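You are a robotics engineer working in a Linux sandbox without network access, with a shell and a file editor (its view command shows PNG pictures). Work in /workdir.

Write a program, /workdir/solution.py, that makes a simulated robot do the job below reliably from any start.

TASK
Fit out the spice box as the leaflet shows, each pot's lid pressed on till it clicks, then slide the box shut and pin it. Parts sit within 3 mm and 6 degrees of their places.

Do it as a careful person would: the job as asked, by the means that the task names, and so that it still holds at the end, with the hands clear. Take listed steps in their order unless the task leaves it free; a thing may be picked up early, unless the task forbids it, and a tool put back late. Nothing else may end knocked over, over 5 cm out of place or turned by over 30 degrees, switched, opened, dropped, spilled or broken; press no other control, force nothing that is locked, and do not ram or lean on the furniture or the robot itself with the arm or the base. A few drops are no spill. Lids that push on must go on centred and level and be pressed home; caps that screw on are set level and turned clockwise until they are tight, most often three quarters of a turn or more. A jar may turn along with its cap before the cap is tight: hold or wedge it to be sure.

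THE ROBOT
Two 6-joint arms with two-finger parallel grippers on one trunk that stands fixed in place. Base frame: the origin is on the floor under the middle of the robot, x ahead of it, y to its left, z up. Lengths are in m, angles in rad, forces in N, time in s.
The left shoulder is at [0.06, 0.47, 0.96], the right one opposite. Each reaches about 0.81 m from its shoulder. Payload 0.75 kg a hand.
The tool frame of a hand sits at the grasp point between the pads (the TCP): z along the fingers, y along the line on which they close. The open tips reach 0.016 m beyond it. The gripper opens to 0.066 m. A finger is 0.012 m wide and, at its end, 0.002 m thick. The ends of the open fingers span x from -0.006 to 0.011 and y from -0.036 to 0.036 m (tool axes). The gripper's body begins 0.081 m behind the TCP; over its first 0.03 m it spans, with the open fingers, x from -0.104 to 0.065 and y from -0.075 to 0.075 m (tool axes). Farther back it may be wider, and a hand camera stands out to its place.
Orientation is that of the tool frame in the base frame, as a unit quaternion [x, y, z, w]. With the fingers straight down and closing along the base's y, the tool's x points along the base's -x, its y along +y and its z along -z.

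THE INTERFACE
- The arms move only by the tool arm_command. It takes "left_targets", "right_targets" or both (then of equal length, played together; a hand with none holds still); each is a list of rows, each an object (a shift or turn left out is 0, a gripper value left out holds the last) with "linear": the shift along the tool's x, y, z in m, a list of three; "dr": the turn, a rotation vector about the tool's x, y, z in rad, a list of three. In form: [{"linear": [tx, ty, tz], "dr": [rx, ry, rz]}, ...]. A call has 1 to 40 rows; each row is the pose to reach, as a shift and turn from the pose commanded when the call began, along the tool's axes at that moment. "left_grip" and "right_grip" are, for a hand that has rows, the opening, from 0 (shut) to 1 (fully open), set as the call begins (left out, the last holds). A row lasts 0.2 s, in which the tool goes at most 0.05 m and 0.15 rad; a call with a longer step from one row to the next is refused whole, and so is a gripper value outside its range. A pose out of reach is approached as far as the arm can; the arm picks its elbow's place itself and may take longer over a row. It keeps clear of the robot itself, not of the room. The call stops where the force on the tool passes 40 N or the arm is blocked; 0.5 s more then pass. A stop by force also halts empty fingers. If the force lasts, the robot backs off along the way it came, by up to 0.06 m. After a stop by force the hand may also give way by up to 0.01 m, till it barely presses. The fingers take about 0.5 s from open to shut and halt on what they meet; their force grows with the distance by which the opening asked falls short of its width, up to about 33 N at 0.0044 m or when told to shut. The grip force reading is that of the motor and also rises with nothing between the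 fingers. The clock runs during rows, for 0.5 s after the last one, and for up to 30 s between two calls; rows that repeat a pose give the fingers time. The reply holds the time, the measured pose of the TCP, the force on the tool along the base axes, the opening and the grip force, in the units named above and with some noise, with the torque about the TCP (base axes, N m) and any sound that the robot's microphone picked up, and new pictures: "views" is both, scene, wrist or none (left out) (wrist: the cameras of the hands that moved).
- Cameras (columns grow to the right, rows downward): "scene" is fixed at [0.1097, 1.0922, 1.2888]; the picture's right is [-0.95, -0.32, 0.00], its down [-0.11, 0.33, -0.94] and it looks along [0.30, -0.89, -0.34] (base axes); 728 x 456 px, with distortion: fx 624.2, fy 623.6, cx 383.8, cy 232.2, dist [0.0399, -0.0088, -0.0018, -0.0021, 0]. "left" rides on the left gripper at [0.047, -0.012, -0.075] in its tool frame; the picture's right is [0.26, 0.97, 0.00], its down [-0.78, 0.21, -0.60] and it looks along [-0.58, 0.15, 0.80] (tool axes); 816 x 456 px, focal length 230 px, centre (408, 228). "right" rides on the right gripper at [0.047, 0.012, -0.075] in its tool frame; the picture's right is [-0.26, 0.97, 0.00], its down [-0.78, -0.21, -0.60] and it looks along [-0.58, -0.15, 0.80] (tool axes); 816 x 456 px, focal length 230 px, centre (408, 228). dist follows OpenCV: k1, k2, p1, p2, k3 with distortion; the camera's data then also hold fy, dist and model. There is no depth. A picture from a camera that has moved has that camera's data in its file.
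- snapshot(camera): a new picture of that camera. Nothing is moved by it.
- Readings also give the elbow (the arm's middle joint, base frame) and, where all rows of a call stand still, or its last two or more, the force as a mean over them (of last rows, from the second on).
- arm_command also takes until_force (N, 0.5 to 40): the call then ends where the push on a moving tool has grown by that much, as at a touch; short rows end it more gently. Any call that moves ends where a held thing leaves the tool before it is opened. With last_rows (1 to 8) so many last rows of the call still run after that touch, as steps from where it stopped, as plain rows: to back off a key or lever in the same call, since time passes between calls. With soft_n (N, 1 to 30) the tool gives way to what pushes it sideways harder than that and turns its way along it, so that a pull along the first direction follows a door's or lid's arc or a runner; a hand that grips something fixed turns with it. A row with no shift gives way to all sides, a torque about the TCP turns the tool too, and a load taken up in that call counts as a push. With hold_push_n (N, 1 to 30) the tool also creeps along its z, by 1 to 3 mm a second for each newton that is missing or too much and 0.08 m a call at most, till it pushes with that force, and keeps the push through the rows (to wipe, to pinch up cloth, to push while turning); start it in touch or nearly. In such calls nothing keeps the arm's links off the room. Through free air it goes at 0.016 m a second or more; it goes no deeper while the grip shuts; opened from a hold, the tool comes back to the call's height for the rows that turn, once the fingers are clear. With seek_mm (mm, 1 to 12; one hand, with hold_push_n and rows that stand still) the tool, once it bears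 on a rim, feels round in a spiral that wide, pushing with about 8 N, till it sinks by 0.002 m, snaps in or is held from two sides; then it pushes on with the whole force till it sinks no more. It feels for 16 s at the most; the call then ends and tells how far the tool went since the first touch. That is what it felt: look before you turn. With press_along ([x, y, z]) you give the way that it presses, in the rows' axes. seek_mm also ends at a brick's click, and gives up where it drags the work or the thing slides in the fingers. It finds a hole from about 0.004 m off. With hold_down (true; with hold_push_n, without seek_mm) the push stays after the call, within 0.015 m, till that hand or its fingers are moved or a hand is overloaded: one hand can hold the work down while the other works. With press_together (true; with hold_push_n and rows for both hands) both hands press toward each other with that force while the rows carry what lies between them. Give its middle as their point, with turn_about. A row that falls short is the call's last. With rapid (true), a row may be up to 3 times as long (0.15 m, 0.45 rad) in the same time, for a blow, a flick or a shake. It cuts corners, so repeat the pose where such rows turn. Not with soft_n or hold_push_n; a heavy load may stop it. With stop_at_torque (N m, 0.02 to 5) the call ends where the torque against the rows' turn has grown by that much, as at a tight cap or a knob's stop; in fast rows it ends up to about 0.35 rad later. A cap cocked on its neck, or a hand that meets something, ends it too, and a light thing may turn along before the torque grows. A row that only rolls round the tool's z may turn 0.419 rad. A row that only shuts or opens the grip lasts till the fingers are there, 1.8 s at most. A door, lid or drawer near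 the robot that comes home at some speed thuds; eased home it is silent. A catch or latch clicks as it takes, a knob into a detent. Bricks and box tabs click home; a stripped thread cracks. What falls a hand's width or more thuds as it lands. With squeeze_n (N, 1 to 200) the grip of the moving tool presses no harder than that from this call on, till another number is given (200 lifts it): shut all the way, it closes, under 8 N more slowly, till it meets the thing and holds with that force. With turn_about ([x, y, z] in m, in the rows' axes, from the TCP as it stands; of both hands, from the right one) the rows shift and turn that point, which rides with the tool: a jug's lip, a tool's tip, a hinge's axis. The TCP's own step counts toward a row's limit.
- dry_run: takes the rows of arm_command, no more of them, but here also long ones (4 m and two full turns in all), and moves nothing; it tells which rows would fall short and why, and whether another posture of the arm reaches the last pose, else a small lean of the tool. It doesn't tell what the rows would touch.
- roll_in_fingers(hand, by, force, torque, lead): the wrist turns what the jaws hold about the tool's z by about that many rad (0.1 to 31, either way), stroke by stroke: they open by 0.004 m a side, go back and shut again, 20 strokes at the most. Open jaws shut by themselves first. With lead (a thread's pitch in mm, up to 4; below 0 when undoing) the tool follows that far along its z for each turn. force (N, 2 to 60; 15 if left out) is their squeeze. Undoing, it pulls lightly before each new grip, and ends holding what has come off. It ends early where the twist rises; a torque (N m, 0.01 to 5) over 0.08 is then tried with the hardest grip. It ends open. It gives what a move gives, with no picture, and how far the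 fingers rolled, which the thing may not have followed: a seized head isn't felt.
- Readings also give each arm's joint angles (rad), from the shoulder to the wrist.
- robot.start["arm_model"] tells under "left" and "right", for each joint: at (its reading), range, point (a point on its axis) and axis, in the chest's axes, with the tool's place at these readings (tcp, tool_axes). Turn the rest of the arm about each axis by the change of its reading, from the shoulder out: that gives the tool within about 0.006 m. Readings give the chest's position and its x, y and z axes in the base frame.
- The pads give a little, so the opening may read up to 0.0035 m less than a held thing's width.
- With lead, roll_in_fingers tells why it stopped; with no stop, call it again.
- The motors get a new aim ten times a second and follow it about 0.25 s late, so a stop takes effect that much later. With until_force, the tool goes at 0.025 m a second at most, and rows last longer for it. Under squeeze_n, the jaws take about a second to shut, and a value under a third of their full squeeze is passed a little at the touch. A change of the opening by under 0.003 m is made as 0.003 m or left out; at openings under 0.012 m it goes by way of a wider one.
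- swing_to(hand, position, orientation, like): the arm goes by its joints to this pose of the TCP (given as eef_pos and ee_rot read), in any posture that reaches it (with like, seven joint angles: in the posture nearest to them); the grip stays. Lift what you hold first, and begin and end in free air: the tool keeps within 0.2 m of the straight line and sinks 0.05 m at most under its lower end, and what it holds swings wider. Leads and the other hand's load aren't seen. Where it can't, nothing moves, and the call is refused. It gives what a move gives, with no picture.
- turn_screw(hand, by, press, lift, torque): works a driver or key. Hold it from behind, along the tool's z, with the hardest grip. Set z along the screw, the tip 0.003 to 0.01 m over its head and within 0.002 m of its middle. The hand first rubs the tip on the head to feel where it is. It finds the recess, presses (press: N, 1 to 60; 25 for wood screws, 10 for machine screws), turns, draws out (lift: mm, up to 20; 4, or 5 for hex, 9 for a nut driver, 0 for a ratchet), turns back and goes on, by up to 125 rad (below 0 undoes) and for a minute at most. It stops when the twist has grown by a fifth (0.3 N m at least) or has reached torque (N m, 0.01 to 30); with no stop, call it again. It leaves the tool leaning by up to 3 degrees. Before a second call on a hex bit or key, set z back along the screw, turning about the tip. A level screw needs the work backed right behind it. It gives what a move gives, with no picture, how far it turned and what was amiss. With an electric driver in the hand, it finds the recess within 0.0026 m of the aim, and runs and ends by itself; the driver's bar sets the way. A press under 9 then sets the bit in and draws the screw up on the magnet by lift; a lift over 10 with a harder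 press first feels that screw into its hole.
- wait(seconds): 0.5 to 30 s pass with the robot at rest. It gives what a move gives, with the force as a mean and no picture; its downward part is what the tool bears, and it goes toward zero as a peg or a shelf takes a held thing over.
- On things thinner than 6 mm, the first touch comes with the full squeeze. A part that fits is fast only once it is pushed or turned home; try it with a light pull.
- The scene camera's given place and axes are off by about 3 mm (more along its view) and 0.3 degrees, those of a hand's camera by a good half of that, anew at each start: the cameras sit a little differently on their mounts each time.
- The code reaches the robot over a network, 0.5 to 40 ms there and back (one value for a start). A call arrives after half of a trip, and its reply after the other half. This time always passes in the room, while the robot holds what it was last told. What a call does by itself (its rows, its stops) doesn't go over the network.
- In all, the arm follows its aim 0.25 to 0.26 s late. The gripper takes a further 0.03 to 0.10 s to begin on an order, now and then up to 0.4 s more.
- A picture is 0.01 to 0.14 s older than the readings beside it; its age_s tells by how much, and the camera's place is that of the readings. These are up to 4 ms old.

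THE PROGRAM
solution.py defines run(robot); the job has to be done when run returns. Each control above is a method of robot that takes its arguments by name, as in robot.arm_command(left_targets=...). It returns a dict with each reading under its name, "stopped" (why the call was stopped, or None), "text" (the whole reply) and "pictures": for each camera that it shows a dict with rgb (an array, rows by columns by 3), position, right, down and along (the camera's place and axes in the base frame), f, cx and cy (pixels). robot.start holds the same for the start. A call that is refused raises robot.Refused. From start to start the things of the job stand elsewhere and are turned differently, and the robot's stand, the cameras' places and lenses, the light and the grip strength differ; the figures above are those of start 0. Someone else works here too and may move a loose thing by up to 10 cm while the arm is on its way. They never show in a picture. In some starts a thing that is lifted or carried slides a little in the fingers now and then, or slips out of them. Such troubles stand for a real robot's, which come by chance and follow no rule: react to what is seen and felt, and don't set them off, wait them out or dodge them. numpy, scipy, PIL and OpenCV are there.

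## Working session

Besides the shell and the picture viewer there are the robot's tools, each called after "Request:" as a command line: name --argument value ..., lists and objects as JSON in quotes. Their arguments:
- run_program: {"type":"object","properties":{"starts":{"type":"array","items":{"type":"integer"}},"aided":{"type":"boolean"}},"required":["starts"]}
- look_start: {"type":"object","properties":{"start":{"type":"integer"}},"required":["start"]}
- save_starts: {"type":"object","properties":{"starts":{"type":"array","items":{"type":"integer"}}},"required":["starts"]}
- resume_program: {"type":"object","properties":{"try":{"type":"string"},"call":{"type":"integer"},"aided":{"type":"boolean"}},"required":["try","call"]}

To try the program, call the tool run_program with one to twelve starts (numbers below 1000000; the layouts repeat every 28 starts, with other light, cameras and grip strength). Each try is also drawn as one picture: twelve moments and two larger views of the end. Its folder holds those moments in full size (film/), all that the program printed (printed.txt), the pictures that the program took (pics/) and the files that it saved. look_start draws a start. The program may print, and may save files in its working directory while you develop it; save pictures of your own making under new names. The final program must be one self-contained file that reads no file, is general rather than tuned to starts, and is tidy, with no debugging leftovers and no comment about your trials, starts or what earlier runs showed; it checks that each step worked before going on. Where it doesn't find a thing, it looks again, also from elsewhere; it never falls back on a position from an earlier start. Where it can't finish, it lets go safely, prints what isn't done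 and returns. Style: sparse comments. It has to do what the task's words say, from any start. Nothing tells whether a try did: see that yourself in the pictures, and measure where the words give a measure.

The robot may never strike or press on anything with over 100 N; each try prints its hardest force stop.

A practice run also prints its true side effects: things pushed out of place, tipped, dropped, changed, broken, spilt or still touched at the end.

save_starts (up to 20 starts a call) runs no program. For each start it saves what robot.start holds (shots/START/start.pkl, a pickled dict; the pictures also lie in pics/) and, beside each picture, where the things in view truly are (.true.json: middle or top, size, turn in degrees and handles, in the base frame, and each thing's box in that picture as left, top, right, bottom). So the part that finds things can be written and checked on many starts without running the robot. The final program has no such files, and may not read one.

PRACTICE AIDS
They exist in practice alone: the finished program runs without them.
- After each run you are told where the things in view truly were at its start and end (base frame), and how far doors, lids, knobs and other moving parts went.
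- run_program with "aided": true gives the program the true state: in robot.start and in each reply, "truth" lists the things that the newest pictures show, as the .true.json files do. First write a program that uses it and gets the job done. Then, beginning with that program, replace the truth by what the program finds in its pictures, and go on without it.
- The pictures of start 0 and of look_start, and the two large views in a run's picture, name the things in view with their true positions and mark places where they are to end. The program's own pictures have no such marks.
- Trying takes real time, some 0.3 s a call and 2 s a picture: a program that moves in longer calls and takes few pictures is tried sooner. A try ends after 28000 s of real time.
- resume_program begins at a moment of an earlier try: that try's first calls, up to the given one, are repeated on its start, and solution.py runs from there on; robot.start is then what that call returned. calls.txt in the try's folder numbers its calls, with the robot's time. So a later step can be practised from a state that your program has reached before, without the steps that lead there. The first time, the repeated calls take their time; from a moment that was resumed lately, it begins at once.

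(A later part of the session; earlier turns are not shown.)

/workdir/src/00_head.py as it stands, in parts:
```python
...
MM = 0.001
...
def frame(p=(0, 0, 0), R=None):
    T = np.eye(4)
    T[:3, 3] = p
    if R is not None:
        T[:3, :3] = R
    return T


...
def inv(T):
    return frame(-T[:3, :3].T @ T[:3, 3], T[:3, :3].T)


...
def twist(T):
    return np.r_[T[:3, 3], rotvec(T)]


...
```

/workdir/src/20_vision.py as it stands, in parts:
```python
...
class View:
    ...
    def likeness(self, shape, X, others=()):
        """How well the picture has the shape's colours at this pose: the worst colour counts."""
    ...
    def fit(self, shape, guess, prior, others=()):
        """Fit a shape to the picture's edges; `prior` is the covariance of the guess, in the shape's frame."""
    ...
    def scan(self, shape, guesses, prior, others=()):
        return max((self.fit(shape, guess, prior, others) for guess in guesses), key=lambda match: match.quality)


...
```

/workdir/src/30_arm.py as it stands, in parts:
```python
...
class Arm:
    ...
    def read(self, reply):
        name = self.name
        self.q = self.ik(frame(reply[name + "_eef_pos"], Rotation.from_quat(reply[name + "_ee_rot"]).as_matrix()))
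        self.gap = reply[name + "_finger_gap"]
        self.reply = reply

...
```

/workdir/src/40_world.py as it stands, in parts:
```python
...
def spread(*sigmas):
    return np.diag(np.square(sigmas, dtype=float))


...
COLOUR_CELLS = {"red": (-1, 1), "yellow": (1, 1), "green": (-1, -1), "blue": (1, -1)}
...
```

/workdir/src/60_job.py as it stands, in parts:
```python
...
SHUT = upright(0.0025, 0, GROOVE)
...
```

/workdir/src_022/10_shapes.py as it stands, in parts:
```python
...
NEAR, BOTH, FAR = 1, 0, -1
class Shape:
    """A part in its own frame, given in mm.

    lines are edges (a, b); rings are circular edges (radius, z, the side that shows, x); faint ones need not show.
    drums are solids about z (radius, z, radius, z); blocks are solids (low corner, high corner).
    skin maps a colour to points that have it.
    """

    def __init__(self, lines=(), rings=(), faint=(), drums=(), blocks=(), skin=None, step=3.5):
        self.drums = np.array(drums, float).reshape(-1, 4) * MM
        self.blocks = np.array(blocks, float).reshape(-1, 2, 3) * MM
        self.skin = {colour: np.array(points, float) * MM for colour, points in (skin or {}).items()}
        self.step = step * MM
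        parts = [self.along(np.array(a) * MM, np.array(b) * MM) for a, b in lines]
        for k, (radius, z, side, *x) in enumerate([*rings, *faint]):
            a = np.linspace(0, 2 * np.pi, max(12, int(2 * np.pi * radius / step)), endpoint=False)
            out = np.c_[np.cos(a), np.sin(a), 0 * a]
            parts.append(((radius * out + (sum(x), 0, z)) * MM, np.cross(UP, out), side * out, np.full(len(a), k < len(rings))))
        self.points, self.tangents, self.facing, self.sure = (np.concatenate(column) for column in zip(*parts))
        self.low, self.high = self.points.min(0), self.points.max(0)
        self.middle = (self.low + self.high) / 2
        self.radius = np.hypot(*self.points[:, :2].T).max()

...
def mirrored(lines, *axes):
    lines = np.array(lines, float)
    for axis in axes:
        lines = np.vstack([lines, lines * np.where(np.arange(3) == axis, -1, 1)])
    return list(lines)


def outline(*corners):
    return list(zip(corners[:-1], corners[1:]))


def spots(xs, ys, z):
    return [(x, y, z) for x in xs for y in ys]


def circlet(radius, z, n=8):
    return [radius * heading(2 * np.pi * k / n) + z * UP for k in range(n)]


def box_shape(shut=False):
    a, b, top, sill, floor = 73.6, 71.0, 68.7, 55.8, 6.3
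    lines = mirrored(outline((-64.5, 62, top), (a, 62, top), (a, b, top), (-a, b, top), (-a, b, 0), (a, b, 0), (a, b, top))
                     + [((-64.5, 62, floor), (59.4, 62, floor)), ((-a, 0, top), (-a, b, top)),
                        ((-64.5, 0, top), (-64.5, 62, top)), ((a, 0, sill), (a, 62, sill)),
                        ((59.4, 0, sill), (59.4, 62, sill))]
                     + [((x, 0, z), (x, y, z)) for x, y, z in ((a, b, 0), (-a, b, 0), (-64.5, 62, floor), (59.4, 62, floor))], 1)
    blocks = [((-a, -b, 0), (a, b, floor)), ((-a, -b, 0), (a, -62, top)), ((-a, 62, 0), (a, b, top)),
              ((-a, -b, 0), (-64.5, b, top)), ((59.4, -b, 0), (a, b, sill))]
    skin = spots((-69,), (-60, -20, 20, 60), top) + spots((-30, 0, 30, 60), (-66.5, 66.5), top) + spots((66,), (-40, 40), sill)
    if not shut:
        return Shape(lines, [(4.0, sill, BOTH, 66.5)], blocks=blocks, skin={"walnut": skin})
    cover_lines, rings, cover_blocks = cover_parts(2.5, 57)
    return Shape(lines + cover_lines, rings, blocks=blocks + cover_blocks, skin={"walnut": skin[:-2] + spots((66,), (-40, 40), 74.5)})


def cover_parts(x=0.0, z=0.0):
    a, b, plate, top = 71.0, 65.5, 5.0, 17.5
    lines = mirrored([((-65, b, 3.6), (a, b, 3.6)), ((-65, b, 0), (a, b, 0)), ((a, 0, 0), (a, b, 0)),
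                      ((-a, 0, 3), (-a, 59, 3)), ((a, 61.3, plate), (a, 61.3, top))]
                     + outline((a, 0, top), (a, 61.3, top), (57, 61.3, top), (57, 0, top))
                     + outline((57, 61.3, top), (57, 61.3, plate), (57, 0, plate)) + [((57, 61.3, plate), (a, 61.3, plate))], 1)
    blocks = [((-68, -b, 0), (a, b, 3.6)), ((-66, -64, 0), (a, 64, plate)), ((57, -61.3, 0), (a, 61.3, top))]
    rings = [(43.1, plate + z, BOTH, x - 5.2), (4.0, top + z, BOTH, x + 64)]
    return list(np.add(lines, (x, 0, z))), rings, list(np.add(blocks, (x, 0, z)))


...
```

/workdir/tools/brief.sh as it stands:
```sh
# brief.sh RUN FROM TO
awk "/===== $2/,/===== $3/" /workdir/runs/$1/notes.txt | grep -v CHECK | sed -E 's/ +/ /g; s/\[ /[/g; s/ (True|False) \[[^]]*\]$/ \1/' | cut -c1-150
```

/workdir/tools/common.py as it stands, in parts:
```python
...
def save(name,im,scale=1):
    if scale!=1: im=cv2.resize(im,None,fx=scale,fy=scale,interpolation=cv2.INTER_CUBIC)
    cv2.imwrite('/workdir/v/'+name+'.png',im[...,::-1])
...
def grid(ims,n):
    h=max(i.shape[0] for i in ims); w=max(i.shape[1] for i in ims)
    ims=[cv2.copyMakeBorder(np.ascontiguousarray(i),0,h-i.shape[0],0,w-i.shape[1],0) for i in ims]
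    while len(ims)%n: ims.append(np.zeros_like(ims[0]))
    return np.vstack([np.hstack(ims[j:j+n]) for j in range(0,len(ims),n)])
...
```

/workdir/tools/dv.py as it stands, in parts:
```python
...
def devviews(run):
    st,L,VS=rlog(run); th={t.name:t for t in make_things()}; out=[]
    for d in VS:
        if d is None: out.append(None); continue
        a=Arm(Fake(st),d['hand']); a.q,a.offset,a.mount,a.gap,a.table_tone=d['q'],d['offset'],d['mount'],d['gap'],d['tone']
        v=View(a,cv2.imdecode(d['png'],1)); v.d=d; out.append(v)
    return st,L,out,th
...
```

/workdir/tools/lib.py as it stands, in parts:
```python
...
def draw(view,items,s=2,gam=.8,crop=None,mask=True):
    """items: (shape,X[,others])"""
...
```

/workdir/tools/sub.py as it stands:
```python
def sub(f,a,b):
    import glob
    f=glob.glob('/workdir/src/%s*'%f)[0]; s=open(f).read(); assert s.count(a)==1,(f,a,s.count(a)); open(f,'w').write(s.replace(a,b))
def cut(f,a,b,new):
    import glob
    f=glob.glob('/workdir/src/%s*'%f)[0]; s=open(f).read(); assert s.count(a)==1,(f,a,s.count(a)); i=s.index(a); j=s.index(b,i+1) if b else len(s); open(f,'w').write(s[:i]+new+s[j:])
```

```bash
cd /workdir; export OMP_NUM_THREADS=1 OPENBLAS_NUM_THREADS=1; cat tools/lib.py tools/show.py whole.py; bash tools/brief.sh 024_start140 "slide the box" "xx" | head -50
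```

```text
import sys,glob,time
sys.path.insert(0,'/workdir/tools')
for f in sorted(glob.glob('/workdir/src/*.py')): exec(compile(open(f).read(),f,'exec'))
from common import *
np.set_printoptions(suppress=True,linewidth=170,precision=2)
class Fake:
    def __init__(s,st): s.start=st
def draw(view,items,s=2,gam=.8,crop=None,mask=True):
    """items: (shape,X[,others])"""
    im=cv2.resize(((view.rgb/255.)**gam*255).astype('u1'),None,fx=s,fy=s,interpolation=cv2.INTER_CUBIC)
    if mask:
        m=cv2.resize(view.free,None,fx=s,fy=s,interpolation=cv2.INTER_NEAREST); cv2.drawContours(im,cv2.findContours(m,cv2.RETR_LIST,cv2.CHAIN_APPROX_NONE)[0],-1,(255,0,255),1)
    for it in items:
        sh,X=it[:2]; P,T,_=sh.edges(inv(X)[:3,3]); ok=view.visible(X,P,[(sh,X)]+[o[:2] for o in items if o is not it])
        for q in project(apply(X,P[ok])): cv2.circle(im,tuple(np.round(((q+.5)*s-.5)*16).astype(int)),12,(0,255,255),-1,cv2.LINE_AA,4)
    if crop is not None:
        c,w,h=crop; x=int(np.clip(c[0]*s-w/2,0,im.shape[1]-w)); y=int(np.clip(c[1]*s-h/2,0,im.shape[0]-h)); im=im[y:y+h,x:x+w]
    return im
def cov(*s): return np.diag(np.array(s,float)**2)
def shapefit(views,maker,par,free,iters=8):
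    """views: [view,X]"""
    par=dict(par); m=len(free)
    for it in range(iters):
        sh=maker(**par); H=np.eye(m+6*len(views)); H[m:,m:]*=1e3; g=np.zeros(len(H)); rs=[]
        alt=[maker(**{**par,k:par[k]+1e-4}) for k in free]
        for j,(v,X,*oth) in enumerate(views):
            eye=inv(X)[:3,3]; P,T,_=sh.edges(eye); ok=v.visible(X,P,[(sh,X)]+oth); C=apply(X,P[ok])
            n,J3=image_motion(X[:3,:3],C,T[ok]@X[:3,:3].T); off,w=v.peaks(project(C),n,3)
            e=w*np.exp(-.5*(off/(1.5 if it<iters/2 else .7))**2); k=e.argmax(1); r=np.arange(len(k)); ww=e[r,k]; o=off[r,k]
            J=np.zeros((len(k),len(H))); J[:,m+6*j:m+6*j+6]=np.c_[J3,np.cross(P[ok],J3)]
            for i,a in enumerate(alt):
                P2,_,_=a.edges(eye)
                if len(P2)==len(P): J[:,i]=((P2-P)[ok]*J3).sum(1)/1e-4
            H+=J.T@(ww[:,None]*J); g+=J.T@(ww*o); rs.append(ww.mean())
        d=np.linalg.solve(H,g)
        for i,k in enumerate(free): par[k]+=d[i]
        for j,v in enumerate(views): v[1]=v[1]@nudge(d[m+6*j:m+6*j+6])
    print({k:round(float(v),2) for k,v in par.items()},np.round(rs,2))
    return par
def truth_of(T):
    out={}
    for t in T:
        n=t['name']
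        n={'spice box':'box','locking pin':'pin'}.get(n,n).replace('spice pot','pot')
        if 'rack' in n: n='rack'
        if 'sliding' in n: n='sliding lid'
        out[n]=t
    return out
def drawworld(w,v,s=1,**k):
    b=inv(v.camera); return draw(v,[(t.shape,b@t.pose) for t in w.things if t.known],s,**k)
def survey_data(run):
    st,L=rlog(run); A={h:Arm(Fake(st),h) for h in('left','right')}; T=list(st['truth'])
    S=[(list(r['pictures'])[0],r) for tag,r,c in L if tag=='survey']
    for h,r in S: T+=r['truth']
    for h,a in A.items(): calibrate_camera(a,[(st['pictures'][h]['rgb'],.0661)])
    return st,A,S,truth_of(T[::-1]),T
def truth_world(A,tr,T,i):
    w=World(list(A.values()),make_things()); th={t.name:t for t in w.things}
    for t in w.things:
        if t.name in tr and t.name!='rack':
            c=tr[t.name]; w.lay(t,(*c['centre'][:2],(c['yaw']+(-90 if t.name=='pin' else 0))*DEG),.003 if t.name=='pin' else .0005,.008)
    xs=sorted({tuple(t['centre'][:2]) for t in T if 'divider' in t['name']})
    w.lay(th['rack'],(*np.mean(xs,0),0),.0005,.002)
    th['lower divider'].put_in(th['rack'],upright(-.02,0,.006,np.pi/2)); th['upper divider'].put_in(th['rack'],upright(.02,0,.006,np.pi/2))
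    return w,th
RUNS=sorted(d.split('/')[-1] for d in glob.glob('/workdir/runs/00[78]_*'))
exec(open('/workdir/tools/lib.py').read())
def devviews(run):
    st,L,VS=rlog(run); th={t.name:t for t in make_things()}; out=[]
    for d in VS:
        if d is None: out.append(None); continue
        a=Arm(Fake(st),d['hand']); a.q,a.offset,a.mount,a.gap,a.table_tone=d['q'],d['offset'],d['mount'],d['gap'],d['tone']
        v=View(a,cv2.imdecode(d['png'],1)); v.d=d; out.append(v)
    return st,L,out,th
if __name__=='__main__':
    st,L,V,th=devviews(sys.argv[1]); ims=[]; plain='-p' in sys.argv; full='-f' in sys.argv
    for k in [int(a) for a in sys.argv[2:] if a[0]!='-' or a[1].isdigit()]:
        v=V[k]; it=[] if plain else [(th[n].shape,X) for n,X in v.d['X'].items()]
        im=draw(v,it,1,.7,mask=False) if full else draw(v,it,2,.7,crop=((408,150),820,600),mask=False)
        cv2.putText(im,'v%d'%k,(5,20),0,.7,(255,255,255),2); ims.append(im)
    save('a',grid(ims,2))
@tapped
def run(robot):
    job=BEGIN(robot,Job); steps=job.steps(); first=getattr(job,'at',0)
    for k,(name,*step) in list(enumerate(steps))[first:]:
        job.at=k; NOTE('=====',name); CHECK(job,'%02d'%k)
        trouble=job.persist(*step)
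        if trouble:
            print('GAVE UP',name,trouble); break
    job.persist(job.withdraw)
    print('troubles:',[l.split('TROUBLE')[1].strip() for l in open('notes.txt') if 'TROUBLE' in l])
[607 v166] ===== slide the box shut
[608 v166] fetch sliding lid (np.float64(1.17), 0.0)
[611 v167] take sliding lid True
[617 v168] take sliding lid True
[620 v168] err [0.3 0.1 0.3 -0.9 -7. -0.6]
[621 v168] gap 13.4 [-0.7 -0.2 0.2 -2.9 -2.9 3.4]
[623 v169] feel sliding lid q 0.86 0.86 seen 0.52 gap 13.4 [0.2 -0. -0.4 3.9 0.8 -3.4]
[626 v170] feel sliding lid q 0.79 0.79 seen 0.52 gap 13.4 [0.2 -0.1 -0.3 3.7 0.4 -2.7]
[632 v171] feel sliding lid q 0.77 0.77 seen 0.52 gap 13.4 [0.2 -0.1 -0.3 3.4 1.6 -1.7]
[632 v171] track pin q 0.69 seen 0.30 like 0.63 [1.1 0.2 2.9 -9.1 1.1 0. ]
[632 v171] rel [148.6 -1.3 1.1 -10.9 1. 3.2] True
[636 v172] feel sliding lid q 0.78 0.78 seen 0.52 gap 13.4 [0.2 -0.1 -0.3 3.8 1. -1.5]
[636 v172] rel [143.9 -1. 1.7 -19.4 5.5 0.8] False
[642 v173] feel sliding lid q 0.77 0.76 seen 0.51 gap 13.4 [0.3 -0.1 -0.4 12.8 4.5 3. ]
[642 v173] rel [133.4 3.1 0.9 12.1 13.9 -5.5] False
[647 v174] feel sliding lid q 0.76 0.76 seen 0.50 gap 13.4 [0.3 -0.1 -0.4 11.3 3.9 2. ]
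[647 v174] rel [119.9 1. -0.5 -14.6 12.7 5.1] False
[653 v175] feel sliding lid q 0.75 0.75 seen 0.47 gap 13.4 [0.3 -0.1 -0.4 9.2 2.9 0.5]
[653 v175] rel [90.8 -1.1 -0.7 -13.7 -1.8 2.5] False
[656 v176] feel sliding lid q 0.76 0.76 seen 0.44 gap 13.4 [0.4 -0.1 -0.4 9.7 1. -1.3]
[656 v176] rel [59.1 0.6 -0.4 -11.5 12.4 10.1] False
[662 v177] shove [0.9 0.6 1.9 -1.3 2.7 2.9]
[663 v177] shove [1.7 1.1 2. 4.4 -5.4 3. ]
[666 v178] confirm sliding lid False
[668 v179] confirm sliding lid False
[670 v180] confirm sliding lid False
[673 v181] confirm sliding lid False
[673 v181] TROUBLE the sliding lid is not in its place
[677 v182] shove [0.6 0.6 1.4 0.9 1.5 0.8]
[678 v182] shove [1.4 0.4 1.3 0.9 1.6 0.8]
[681 v183] confirm sliding lid False
[683 v184] confirm sliding lid False
[685 v185] confirm sliding lid False
[688 v186] confirm sliding lid False
[688 v186] TROUBLE the sliding lid is not in its place
[692 v187] shove [0.9 0.9 1.9 -0.6 -5.8 -2.5]
[693 v187] shove [0.8 0.9 1.6 1.5 -1.7 -2.4]
[696 v188] confirm sliding lid False
[698 v189] confirm sliding lid False
[700 v190] confirm sliding lid False
[702 v191] confirm sliding lid False
[702 v191] TROUBLE the sliding lid is not in its place
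[706 v192] shove [0.5 0.5 2.3 2.2 -2.5 -0.2]
[707 v192] shove [1. 0.9 2.3 2. -2.4 -2.1]
[710 v193] confirm sliding lid False
[712 v194] track pin q 0.65 seen 1.00 like 0.90 [2.2 -9.1 9.5 29.9 -12.2 0.6]
[712 v194] confirm sliding lid False
[715 v195] confirm sliding lid False
[718 v196] confirm sliding lid False
[718 v196] TROUBLE the sliding lid is not in its place
```

```bash
cd /workdir; export OMP_NUM_THREADS=1 OPENBLAS_NUM_THREADS=1; python3 tools/show.py 024_start140 170 171 172 173 174 175 -f
```

```text
(no output)
```

View /workdir/v/a.png

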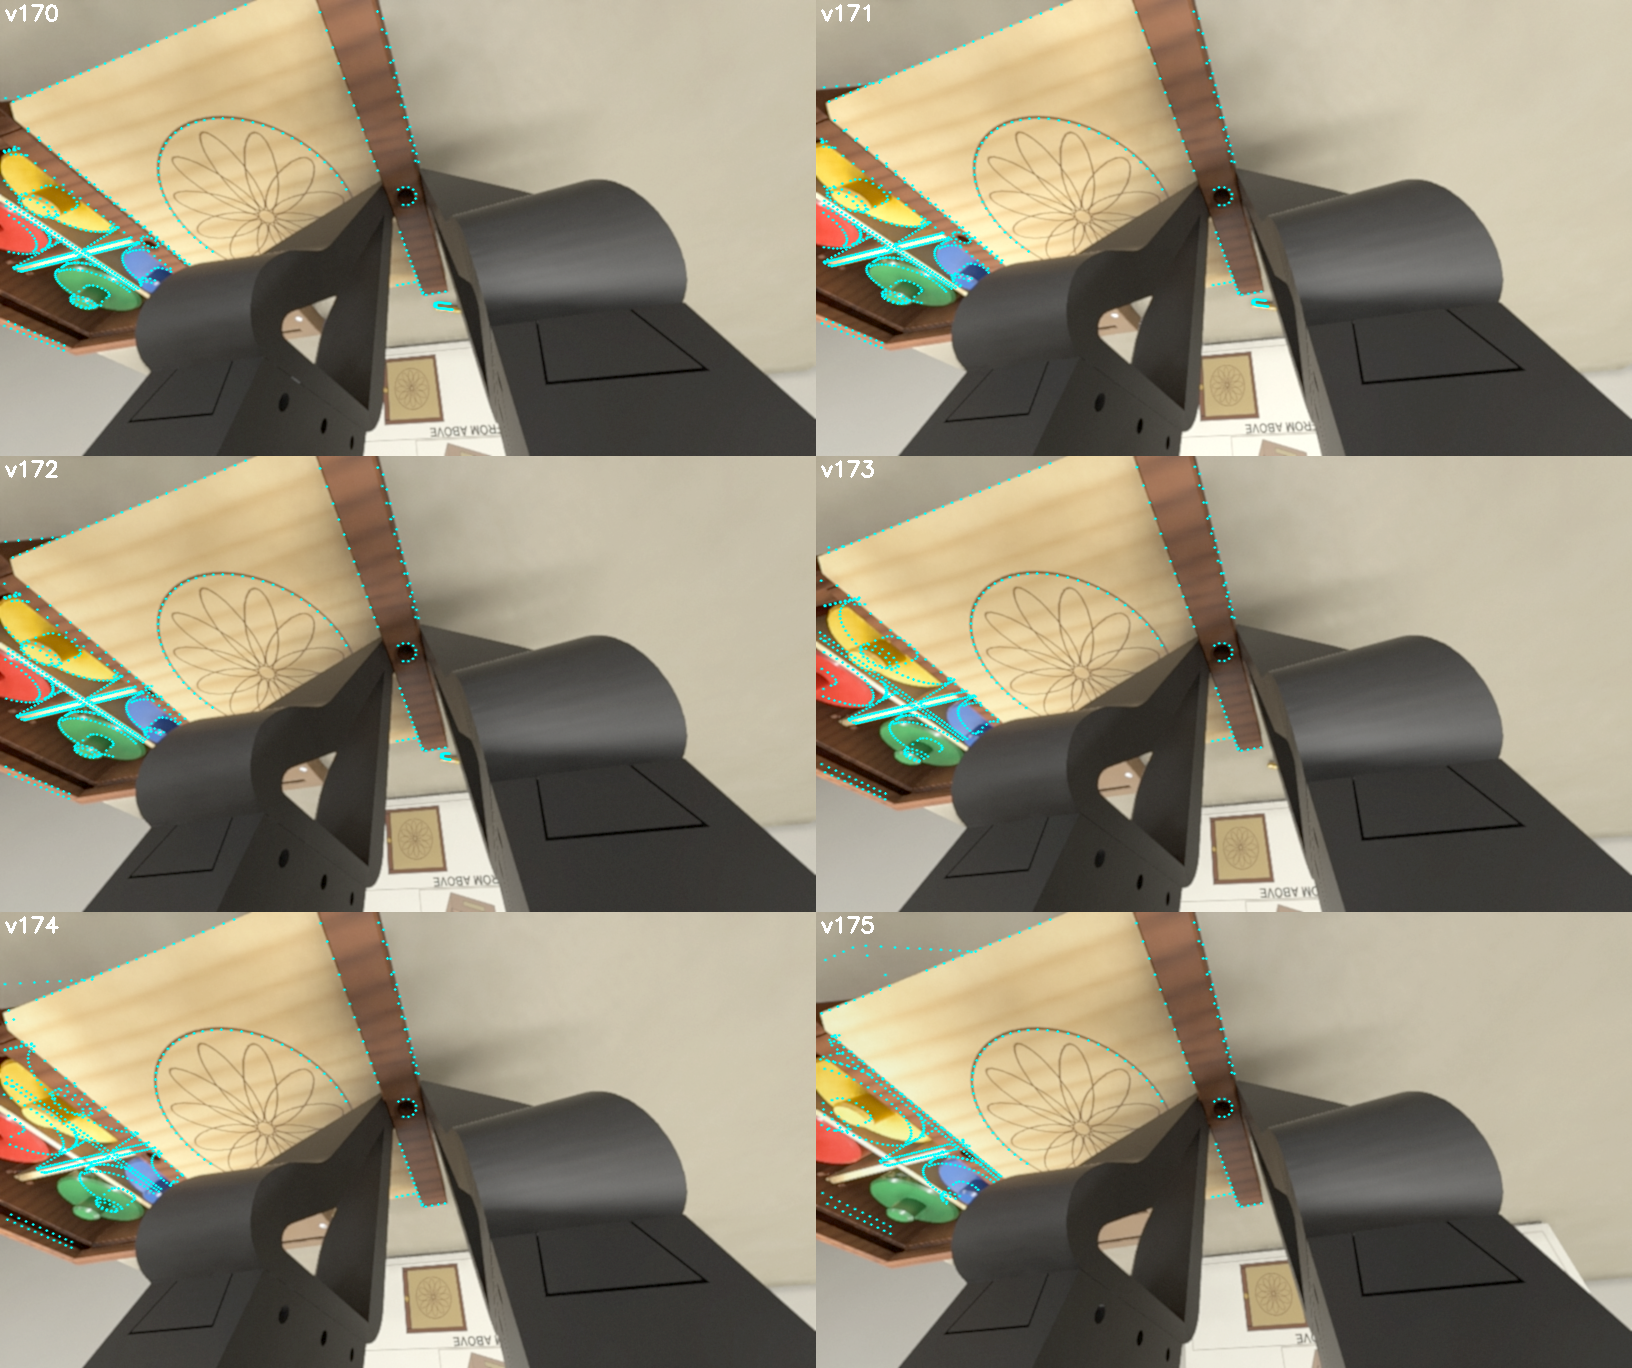

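```bash
cd /workdir; export OMP_NUM_THREADS=1 OPENBLAS_NUM_THREADS=1; cp -r src src_024; cat > /tmp/e1.py <<'EOF'
exec(open('/workdir/tools/sub.py').read())
sub('10','rings are circular edges (radius, z, the side that shows, x)','rings are circular edges (radius, z, the side that shows, x, y)')
sub('10','''for k, (radius, z, side, *x) in enumerate([*rings, *faint]):''','''for k, (radius, z, side, *centre) in enumerate([*rings, *faint]):''')
sub('10','''(radius * out + (sum(x), 0, z)) * MM''','''(radius * out + (*(centre or (0, 0)), z)) * MM''')
cut('10','def box_shape','def cover_parts','''def box_parts():
    a, b, top, sill, floor = 73.6, 71.0, 68.7, 55.8, 6.3
    lines = mirrored(outline((-64.5, 62, top), (a, 62, top), (a, b, top), (-a, b, top), (-a, b, 0), (a, b, 0), (a, b, top))
                     + [((-64.5, 62, floor), (59.4, 62, floor)), ((-a, 0, top), (-a, b, top)),
                        ((-64.5, 0, top), (-64.5, 62, top)), ((a, 0, sill), (a, 62, sill)),
                        ((59.4, 0, sill), (59.4, 62, sill))]
                     + [((x, 0, z), (x, y, z)) for x, y, z in ((a, b, 0), (-a, b, 0), (-64.5, 62, floor), (59.4, 62, floor))], 1)
    blocks = [((-a, -b, 0), (a, b, floor)), ((-a, -b, 0), (a, -62, top)), ((-a, 62, 0), (a, b, top)),
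              ((-a, -b, 0), (-64.5, b, top)), ((59.4, -b, 0), (a, b, sill))]
    skin = spots((-69,), (-60, -20, 20, 60), top) + spots((-60, -30, 0, 30, 60), (-66.5, 66.5), top) + spots((66,), (-40, 40), sill)
    return lines, [(4.0, sill, BOTH, 66.5, 0)], blocks, skin


def box_shape():
    lines, rings, blocks, skin = box_parts()
    return Shape(lines, rings, blocks=blocks, skin={"walnut": skin})


def filled_box_shape(lids):
    """The box with its dividers and its shut pots; `lids` maps their colours to their places (x, y)."""
    lines, rings, blocks, skin = box_parts()
    lines += mirrored([((-59, 2, 44.3), (54, 2, 44.3))], 1) + [((x, -57, 44.3), (x, 57, 44.3)) for x in (-4.5, -0.5)]
    rings += [(25, z, side, *place) for place in lids.values() for z, side in ((38.3, NEAR), (41.8, FAR))]
    blocks += [((-64.5, -62, 0), (59.4, 62, 37)), ((-64.5, -2, 0), (59.4, 2, 44.3)), ((-4.5, -62, 0), (-0.5, 62, 44.3))]
    blocks += [((x - 6, y - 6, 0), (x + 6, y + 6, 54)) for x, y in lids.values()]
    tops = [np.add(circlet(17, 43.3), (*place, 0)) for place in lids.values()]
    return Shape(lines, rings, blocks=blocks, skin={"walnut": skin, **dict(zip(lids, tops))})


def shut_box_shape():
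    (lines, _, blocks, skin), (cover_lines, rings, cover_blocks) = box_parts(), cover_parts(2.5, 57)
    return Shape(lines + cover_lines, rings, blocks=blocks + cover_blocks, skin={"walnut": skin[:-2] + spots((66,), (-40, 40), 74.5)})


''')
sub('10','''rings = [(43.1, plate + z, BOTH, x - 5.2), (4.0, top + z, BOTH, x + 64)]''','''rings = [(43.1, plate + z, BOTH, x - 5.2, 0), (4.0, top + z, BOTH, x + 64, 0)]''')
EOF
python3 /tmp/e1.py; cat > /tmp/t3.py <<'EOF'
exec(open('/workdir/tools/dv.py').read())
import os
ims=[]
for run in ['024_start140','024_start133','024_start135','024_start137','024_start139','022_start130','022_start131','022_start132']:
    st,L,V,th=devviews(run); print(run)
    for k,v in enumerate(V):
        if v and v.d['held']=='sliding lid' and 'red pot lid' in v.d['X'] and np.linalg.norm((v.d['X']['red pot lid']-v.d['X']['box'])[:3,3])<.07:
            X=v.d['X']['box']; rel=twist(inv(X@SHUT)@v.d['X']['sliding lid'])*1000
            if abs(rel[1])>10 or abs(rel[2])>10: continue
            sh=filled_box_shape({c:(inv(X)@v.d['X'][c+' pot lid'])[:2,3]*1000 for c in COLOUR_CELLS})
            oth=[(th[n].shape,Y) for n,Y in v.d['X'].items() if n in('sliding lid','pin','rack')]
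            m=v.fit(sh,X,spread(.001,.001,.001,.005,.005,.005),oth)
            m2=v.scan(sh,X@np.array([frame((-d*MM,0,0)) for d in range(0,36,4)]),spread(.002,.002,.001,.005,.005,.02),oth)
            print('  ',k,np.round(rel,1),'q %.2f seen %.2f like %.2f'%(m.quality,m.seen,v.likeness(sh,m.X,oth)),np.round(twist(inv(X)@m.X)*1000,1),'| %.2f'%m2.quality,np.round(twist(inv(X)@m2.X)[:3]*1000,1))
            if run in('024_start140','024_start133') and 115<rel[0]<146: ims.append(draw(v,[(sh,m2.X)]+oth,3,.7,crop=((90,220),540,900),mask=False))
save('a',grid(ims,3))
EOF
python3 /tmp/t3.py
```

```text
024_start140
   170 [149.2   1.    1.7  -2.   -5.6  -5. ] q 0.60 seen 0.38 like 0.89 [-0.9 -0.7 -0.2 -0.1 -3.9 -0.6] | 0.60 [-1.6 -0.9 -0.5]
   171 [148.6  -1.3   1.1 -10.9   1.    3.2] q 0.55 seen 0.39 like 0.90 [ -0.1  -0.7  -0.3  -3.3 -10.3  -1.2] | 0.55 [-1.3 -1.  -0.8]
   172 [143.9  -1.    1.7 -19.4   5.5   0.8] q 0.54 seen 0.36 like 0.89 [-0.6  0.   0.1  2.  -4.3  1.6] | 0.54 [-1.2 -0.1 -0.1]
   173 [133.4   3.1   0.9  12.1  13.9  -5.5] q 0.40 seen 0.34 like 0.00 [-0.7 -0.3  2.1 -5.   3.8 -2.3] | 0.56 [-8.9 -0.5  0.5]
   174 [119.9   1.   -0.5 -14.6  12.7   5.1] q 0.27 seen 0.30 like 0.00 [ 0.7 -1.8 -0.7  6.  -2.7 -0.1] | 0.50 [-23.8  -1.9   0.6]
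   175 [ 90.8  -1.1  -0.7 -13.7  -1.8   2.5] q 0.41 seen 0.23 like 0.01 [ 0.4  0.8 -2.1 -4.1  3.5 -5.2] | 0.35 [-3.7 -0.8  3.4]
   176 [ 59.1   0.6  -0.4 -11.5  12.4  10.1] q 0.34 seen 0.16 like 0.00 [ 0.5  1.8 -1.3 -6.1 -3.6  2.1] | 0.41 [-31.2   2.2  -0.2]
024_start133
   174 [148.6   2.3   0.9   3.8   1.3   1.3] q 0.61 seen 0.39 like 0.30 [-1.1 -0.4 -0.2  3.1 -3.5  6.9] | 0.61 [-2.4 -0.6 -0.7]
   175 [146.7  -0.6   0.7  -8.8   9.9   0.7] q 0.62 seen 0.39 like 0.23 [ -0.8  -0.5   0.4  -0.4 -10.6   4.8] | 0.61 [-1.6 -0.7  0.1]
   176 [143.8   0.2   1.6 -15.    5.2   3.2] q 0.60 seen 0.36 like 0.30 [-1.1 -0.5 -0.  -0.4 -5.4  4.8] | 0.60 [-1.6 -0.6 -0.2]
   177 [135.4   0.1   1.2  -5.3  12.    4.9] q 0.67 seen 0.35 like 0.28 [-0.9 -0.1  0.6  3.4 -0.3  2. ] | 0.67 [-1.6 -0.3  0.2]
   178 [120.3   0.    1.    0.1  -0.    4.6] q 0.64 seen 0.31 like 0.00 [-1.1  0.1 -0.1  5.1  4.8  5.2] | 0.64 [-2.4 -0.2 -0.7]
   179 [90.2  1.   0.9  3.4 10.9  5.1] q 0.61 seen 0.27 like 0.53 [-0.8  0.3  0.2  2.1 -0.6  7.6] | 0.62 [-1.5  0.2 -0.1]
   180 [60.9  0.4  1.4 -2.4 -9.6  4.4] q 0.84 seen 0.17 like 0.43 [-1.1  0.1 -0.   2.1 -2.   7.2] | 0.84 [-1.3  0.1 -0.2]
024_start135
   158 [151.7   1.4   1.6  -5.1   3.3   0.8] q 0.60 seen 0.49 like 0.16 [-0.5 -0.5  0.3 -2.9 -2.   1.8] | 0.60 [-1.  -0.6  0.1]
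   159 [146.3  -0.5   2.9   1.3  -1.4   4.7] q 0.62 seen 0.47 like 0.26 [-0.6 -0.3 -0.3 -2.  -0.5  4.1] | 0.62 [-1.6 -0.5 -0.7]
   160 [142.3  -0.2   4.1  14.7 -16.9  -5.1] q 0.62 seen 0.45 like 0.25 [-0.7 -0.6 -0.3 -1.9  1.5  5.2] | 0.63 [-1.8 -0.8 -0.8]
   161 [135.4   0.2   0.9 -15.    9.4   5.7] q 0.63 seen 0.45 like 0.18 [-0.7 -0.4 -0.6 -4.9 -5.   4.2] | 0.64 [-1.7 -0.6 -1. ]
   162 [122.2   0.1   0.3  -1.3   6.3   0.6] q 0.63 seen 0.39 like 0.28 [-0.3 -0.3 -0.6 -1.5  3.8  3. ] | 0.64 [-1.4 -0.5 -1.1]
   163 [90.6 -0.4  0.5  0.8 15.7 -2.8] q 0.74 seen 0.30 like 0.34 [ 0.3 -0.5 -0.1 -1.3  3.3  2.9] | 0.74 [-0.  -0.5 -0.3]
   164 [59.6  0.6  1.3 -5.9  4.5  2.8] q 0.81 seen 0.21 like 0.15 [ 0.3 -0.3  0.1 -1.8  3.2  0.8] | 0.81 [ 0.2 -0.3  0.1]
024_start137
   159 [150.8  -0.9   0.7  -8.7  -4.8   5.4] q 0.65 seen 0.45 like 0.71 [ 0.3 -0.1  0.4  4.1 -3.  -2.9] | 0.65 [ 0.4 -0.   0.4]
   160 [147.2   0.7   2.  -13.1   2.8  10.6] q 0.62 seen 0.44 like 0.71 [-0.  -0.3  0.  -1.6 -7.4 -0.1] | 0.63 [ 0.  -0.2  0. ]
   161 [141.5   0.8   3.3  -0.4  -1.    4.6] q 0.67 seen 0.41 like 0.66 [-0.3 -0.3  0.2 -1.9 -6.1  0.3] | 0.67 [-0.4 -0.3  0.2]
   162 [135.4  -0.4   1.2   0.8  -0.1   0.1] q 0.66 seen 0.40 like 0.71 [ 0.1 -0.4 -0.2 -2.1 -6.2 -1. ] | 0.66 [-0.6 -0.5 -0.5]
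   163 [119.5   0.4   0.6  -2.2   6.9  -0.9] q 0.66 seen 0.35 like 0.67 [-0.1 -0.3 -0.3 -4.  -3.5 -0.9] | 0.66 [-0.  -0.3 -0.3]
   164 [89.8  0.3  0.8 -3.7  6.7 -1.3] q 0.78 seen 0.26 like 0.76 [-0.9 -0.1 -0.4 -0.3  1.  -1.1] | 0.79 [-1.5 -0.1 -0.8]
   165 [59.8  0.6  0.9 -4.7  2.4  0.5] q 0.86 seen 0.19 like 0.53 [-0.4 -0.2 -0.3 -1.6 -0.3  0.9] | 0.86 [-0.4 -0.2 -0.3]
024_start139
   188 [150.9   2.    0.1   5.1   0.9  -5.6] q 0.55 seen 0.38 like 0.50 [ 0.2  1.3  0.3  1.5 -1.2  3.9] | 0.56 [-1.4  1.1 -0.3]
   189 [146.9  -0.4   2.   -0.2  -0.9   4.1] q 0.57 seen 0.35 like 0.57 [-0.   0.9  0.4  1.8 -1.8  5.2] | 0.56 [-1.7  0.8 -0.3]
   190 [142.7  -0.3   2.8  -3.7  -3.4  -6.4] q 0.58 seen 0.36 like 0.52 [-0.1  1.  -0.1  2.3 -1.1  4.5] | 0.59 [-2.1  0.8 -0.9]
   191 [135.5   0.5   0.6 -15.6  11.    1.6] q 0.56 seen 0.36 like 0.00 [-0.2  0.6 -0.4 -1.2 -4.4  5.5] | 0.56 [-0.5  0.6 -0.6]
   192 [120.4   0.    1.   -7.8   2.8  -2.5] q 0.58 seen 0.31 like 0.00 [-0.3  0.6 -0.   3.3  1.8  4.1] | 0.59 [-1.1  0.5 -0.5]
   193 [89.3  0.5  1.2  1.2  3.  -0.8] q 0.69 seen 0.23 like 0.58 [-0.4  0.8  0.5  2.6  2.   1. ] | 0.69 [-0.8  0.8  0.3]
   194 [61.  -0.6  1.2 -8.1  0.8  7.1] q 0.76 seen 0.18 like 0.52 [-0.2 -0.1  0.   0.3  0.2  1. ] | 0.76 [-0.2 -0.1  0. ]
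022_start130
   163 [149.5   1.9   1.4   2.9   2.6   1. ] q 0.69 seen 0.46 like 0.62 [ 0.2 -0.2 -0.6 -4.9 -5.2 -0.4] | 0.69 [ 0.2 -0.2 -0.6]
   164 [147.7   0.8   2.7  -1.   -3.   -1. ] q 0.76 seen 0.43 like 0.64 [-0.1 -0.3 -0.6 -5.  -4.   0.4] | 0.77 [-0.5 -0.4 -0.7]
   165 [142.1   0.5   1.8  -3.6   4.5   9.1] q 0.78 seen 0.42 like 0.71 [-0.2 -0.1 -0.4 -0.1  2.7 -1.4] | 0.79 [-0.2 -0.1 -0.4]
   166 [135.1   0.3   0.9  -1.1   3.7  -1.3] q 0.76 seen 0.41 like 0.56 [-0.1 -0.2 -0.3 -1.4  5.1 -0.7] | 0.76 [-0.2 -0.2 -0.4]
   167 [120.3   0.2   0.7  -3.4   4.7   2.6] q 0.87 seen 0.35 like 0.65 [-0.1  0.1 -0.4 -0.8  4.8 -0.8] | 0.87 [-0.5 -0.  -0.6]
   168 [90.7 -0.2  0.4 -7.8  5.1  2.7] q 0.87 seen 0.26 like 0.67 [ 0.4 -0.1 -0.6  1.4  1.  -1.6] | 0.87 [ 0.5 -0.1 -0.5]
   169 [59.7  0.3  0.9 -9.4  2.5  8. ] q 0.93 seen 0.19 like 0.32 [ 0.3 -0.4 -0.  -2.3 -2.6  0.1] | 0.93 [ 0.3 -0.4 -0.1]
022_start131
   161 [149.4   0.7   4.1  -1.6   3.3   3.8] q 0.72 seen 0.42 like 0.41 [-0.6 -0.5 -0.4  0.5 -3.3  0.5] | 0.71 [-0.9 -0.6 -0.6]
   162 [147.8  -0.3   2.7   1.9  -0.7   4.1] q 0.73 seen 0.43 like 0.44 [-0.8 -0.3 -0.2 -1.5 -1.1  3.6] | 0.73 [-1.1 -0.4 -0.3]
   163 [141.9   0.5   2.7  -6.8   3.5   9.1] q 0.74 seen 0.42 like 0.46 [-1.1 -0.5 -0.1 -0.  -4.1  8. ] | 0.74 [-1.5 -0.6 -0.3]
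   164 [135.6   0.5   0.7   3.6   0.9  -1.3] q 0.81 seen 0.40 like 0.49 [-0.9  0.3 -0.2  5.1  6.   3.9] | 0.81 [-1.2  0.2 -0.3]
   165 [120.8   0.3   0.5  -1.2   1.2   3.2] q 0.77 seen 0.34 like 0.34 [-0.7 -0.5 -0.3  2.   1.2  9.5] | 0.78 [-1.5 -0.7 -0.7]
   166 [89.6 -0.4  1.   2.   8.1  2. ] q 0.78 seen 0.27 like 0.63 [-0.8 -0.4  0.4  2.9  2.5 10.2] | 0.79 [-1.2 -0.4  0.2]
   167 [ 60.7  -0.2   0.6   2.9  -8.  -11.8] q 0.88 seen 0.19 like 0.30 [-0.1 -0.3 -0.1 -1.7 -0.3  2.4] | 0.88 [-0.2 -0.3 -0.2]
022_start132
   161 [151.3  -0.5   1.7  -7.7  -1.3   7.6] q 0.63 seen 0.41 like 0.92 [-0.2  0.1  0.1 -1.2 -6.3 -2.9] | 0.63 [-0.   0.1  0.1]
   162 [146.9   0.2   1.1  -2.3   4.3   8.3] q 0.57 seen 0.42 like 0.86 [-0.4  0.  -0.3 -0.4 -6.2 -1.3] | 0.57 [-0.5  0.  -0.3]
   163 [143.2  -0.4   2.1  -3.2   0.2   5.9] q 0.65 seen 0.39 like 0.66 [-0.6 -0.1 -0.2 -2.1 -4.3 -0.6] | 0.65 [-1.  -0.1 -0.4]
   164 [135.3   1.    0.5   0.4   3.5   1.8] q 0.70 seen 0.37 like 0.69 [-0.8  0.7 -0.2  2.8  2.8 -4. ] | 0.70 [-1.1  0.7 -0.3]
   165 [118.7  -0.2   0.5  -1.4   4.5  -1.1] q 0.66 seen 0.33 like 0.00 [-0.8  0.  -0.2 -2.5  1.1 -3.2] | 0.67 [-1.2  0.  -0.4]
   166 [89.1 -0.4 -0.  -4.4  6.4  0.6] q 0.79 seen 0.25 like 0.95 [-1.  -0.1 -0.7 -1.9  0.6 -2.1] | 0.80 [-1.8 -0.2 -1.1]
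   167 [ 60.9  -0.2   0.4 -13.6   6.9   4.7] q 0.87 seen 0.19 like 0.54 [-0.6  0.1 -0.5  0.5  4.1 -0.1] | 0.87 [-0.8  0.1 -0.7]
```

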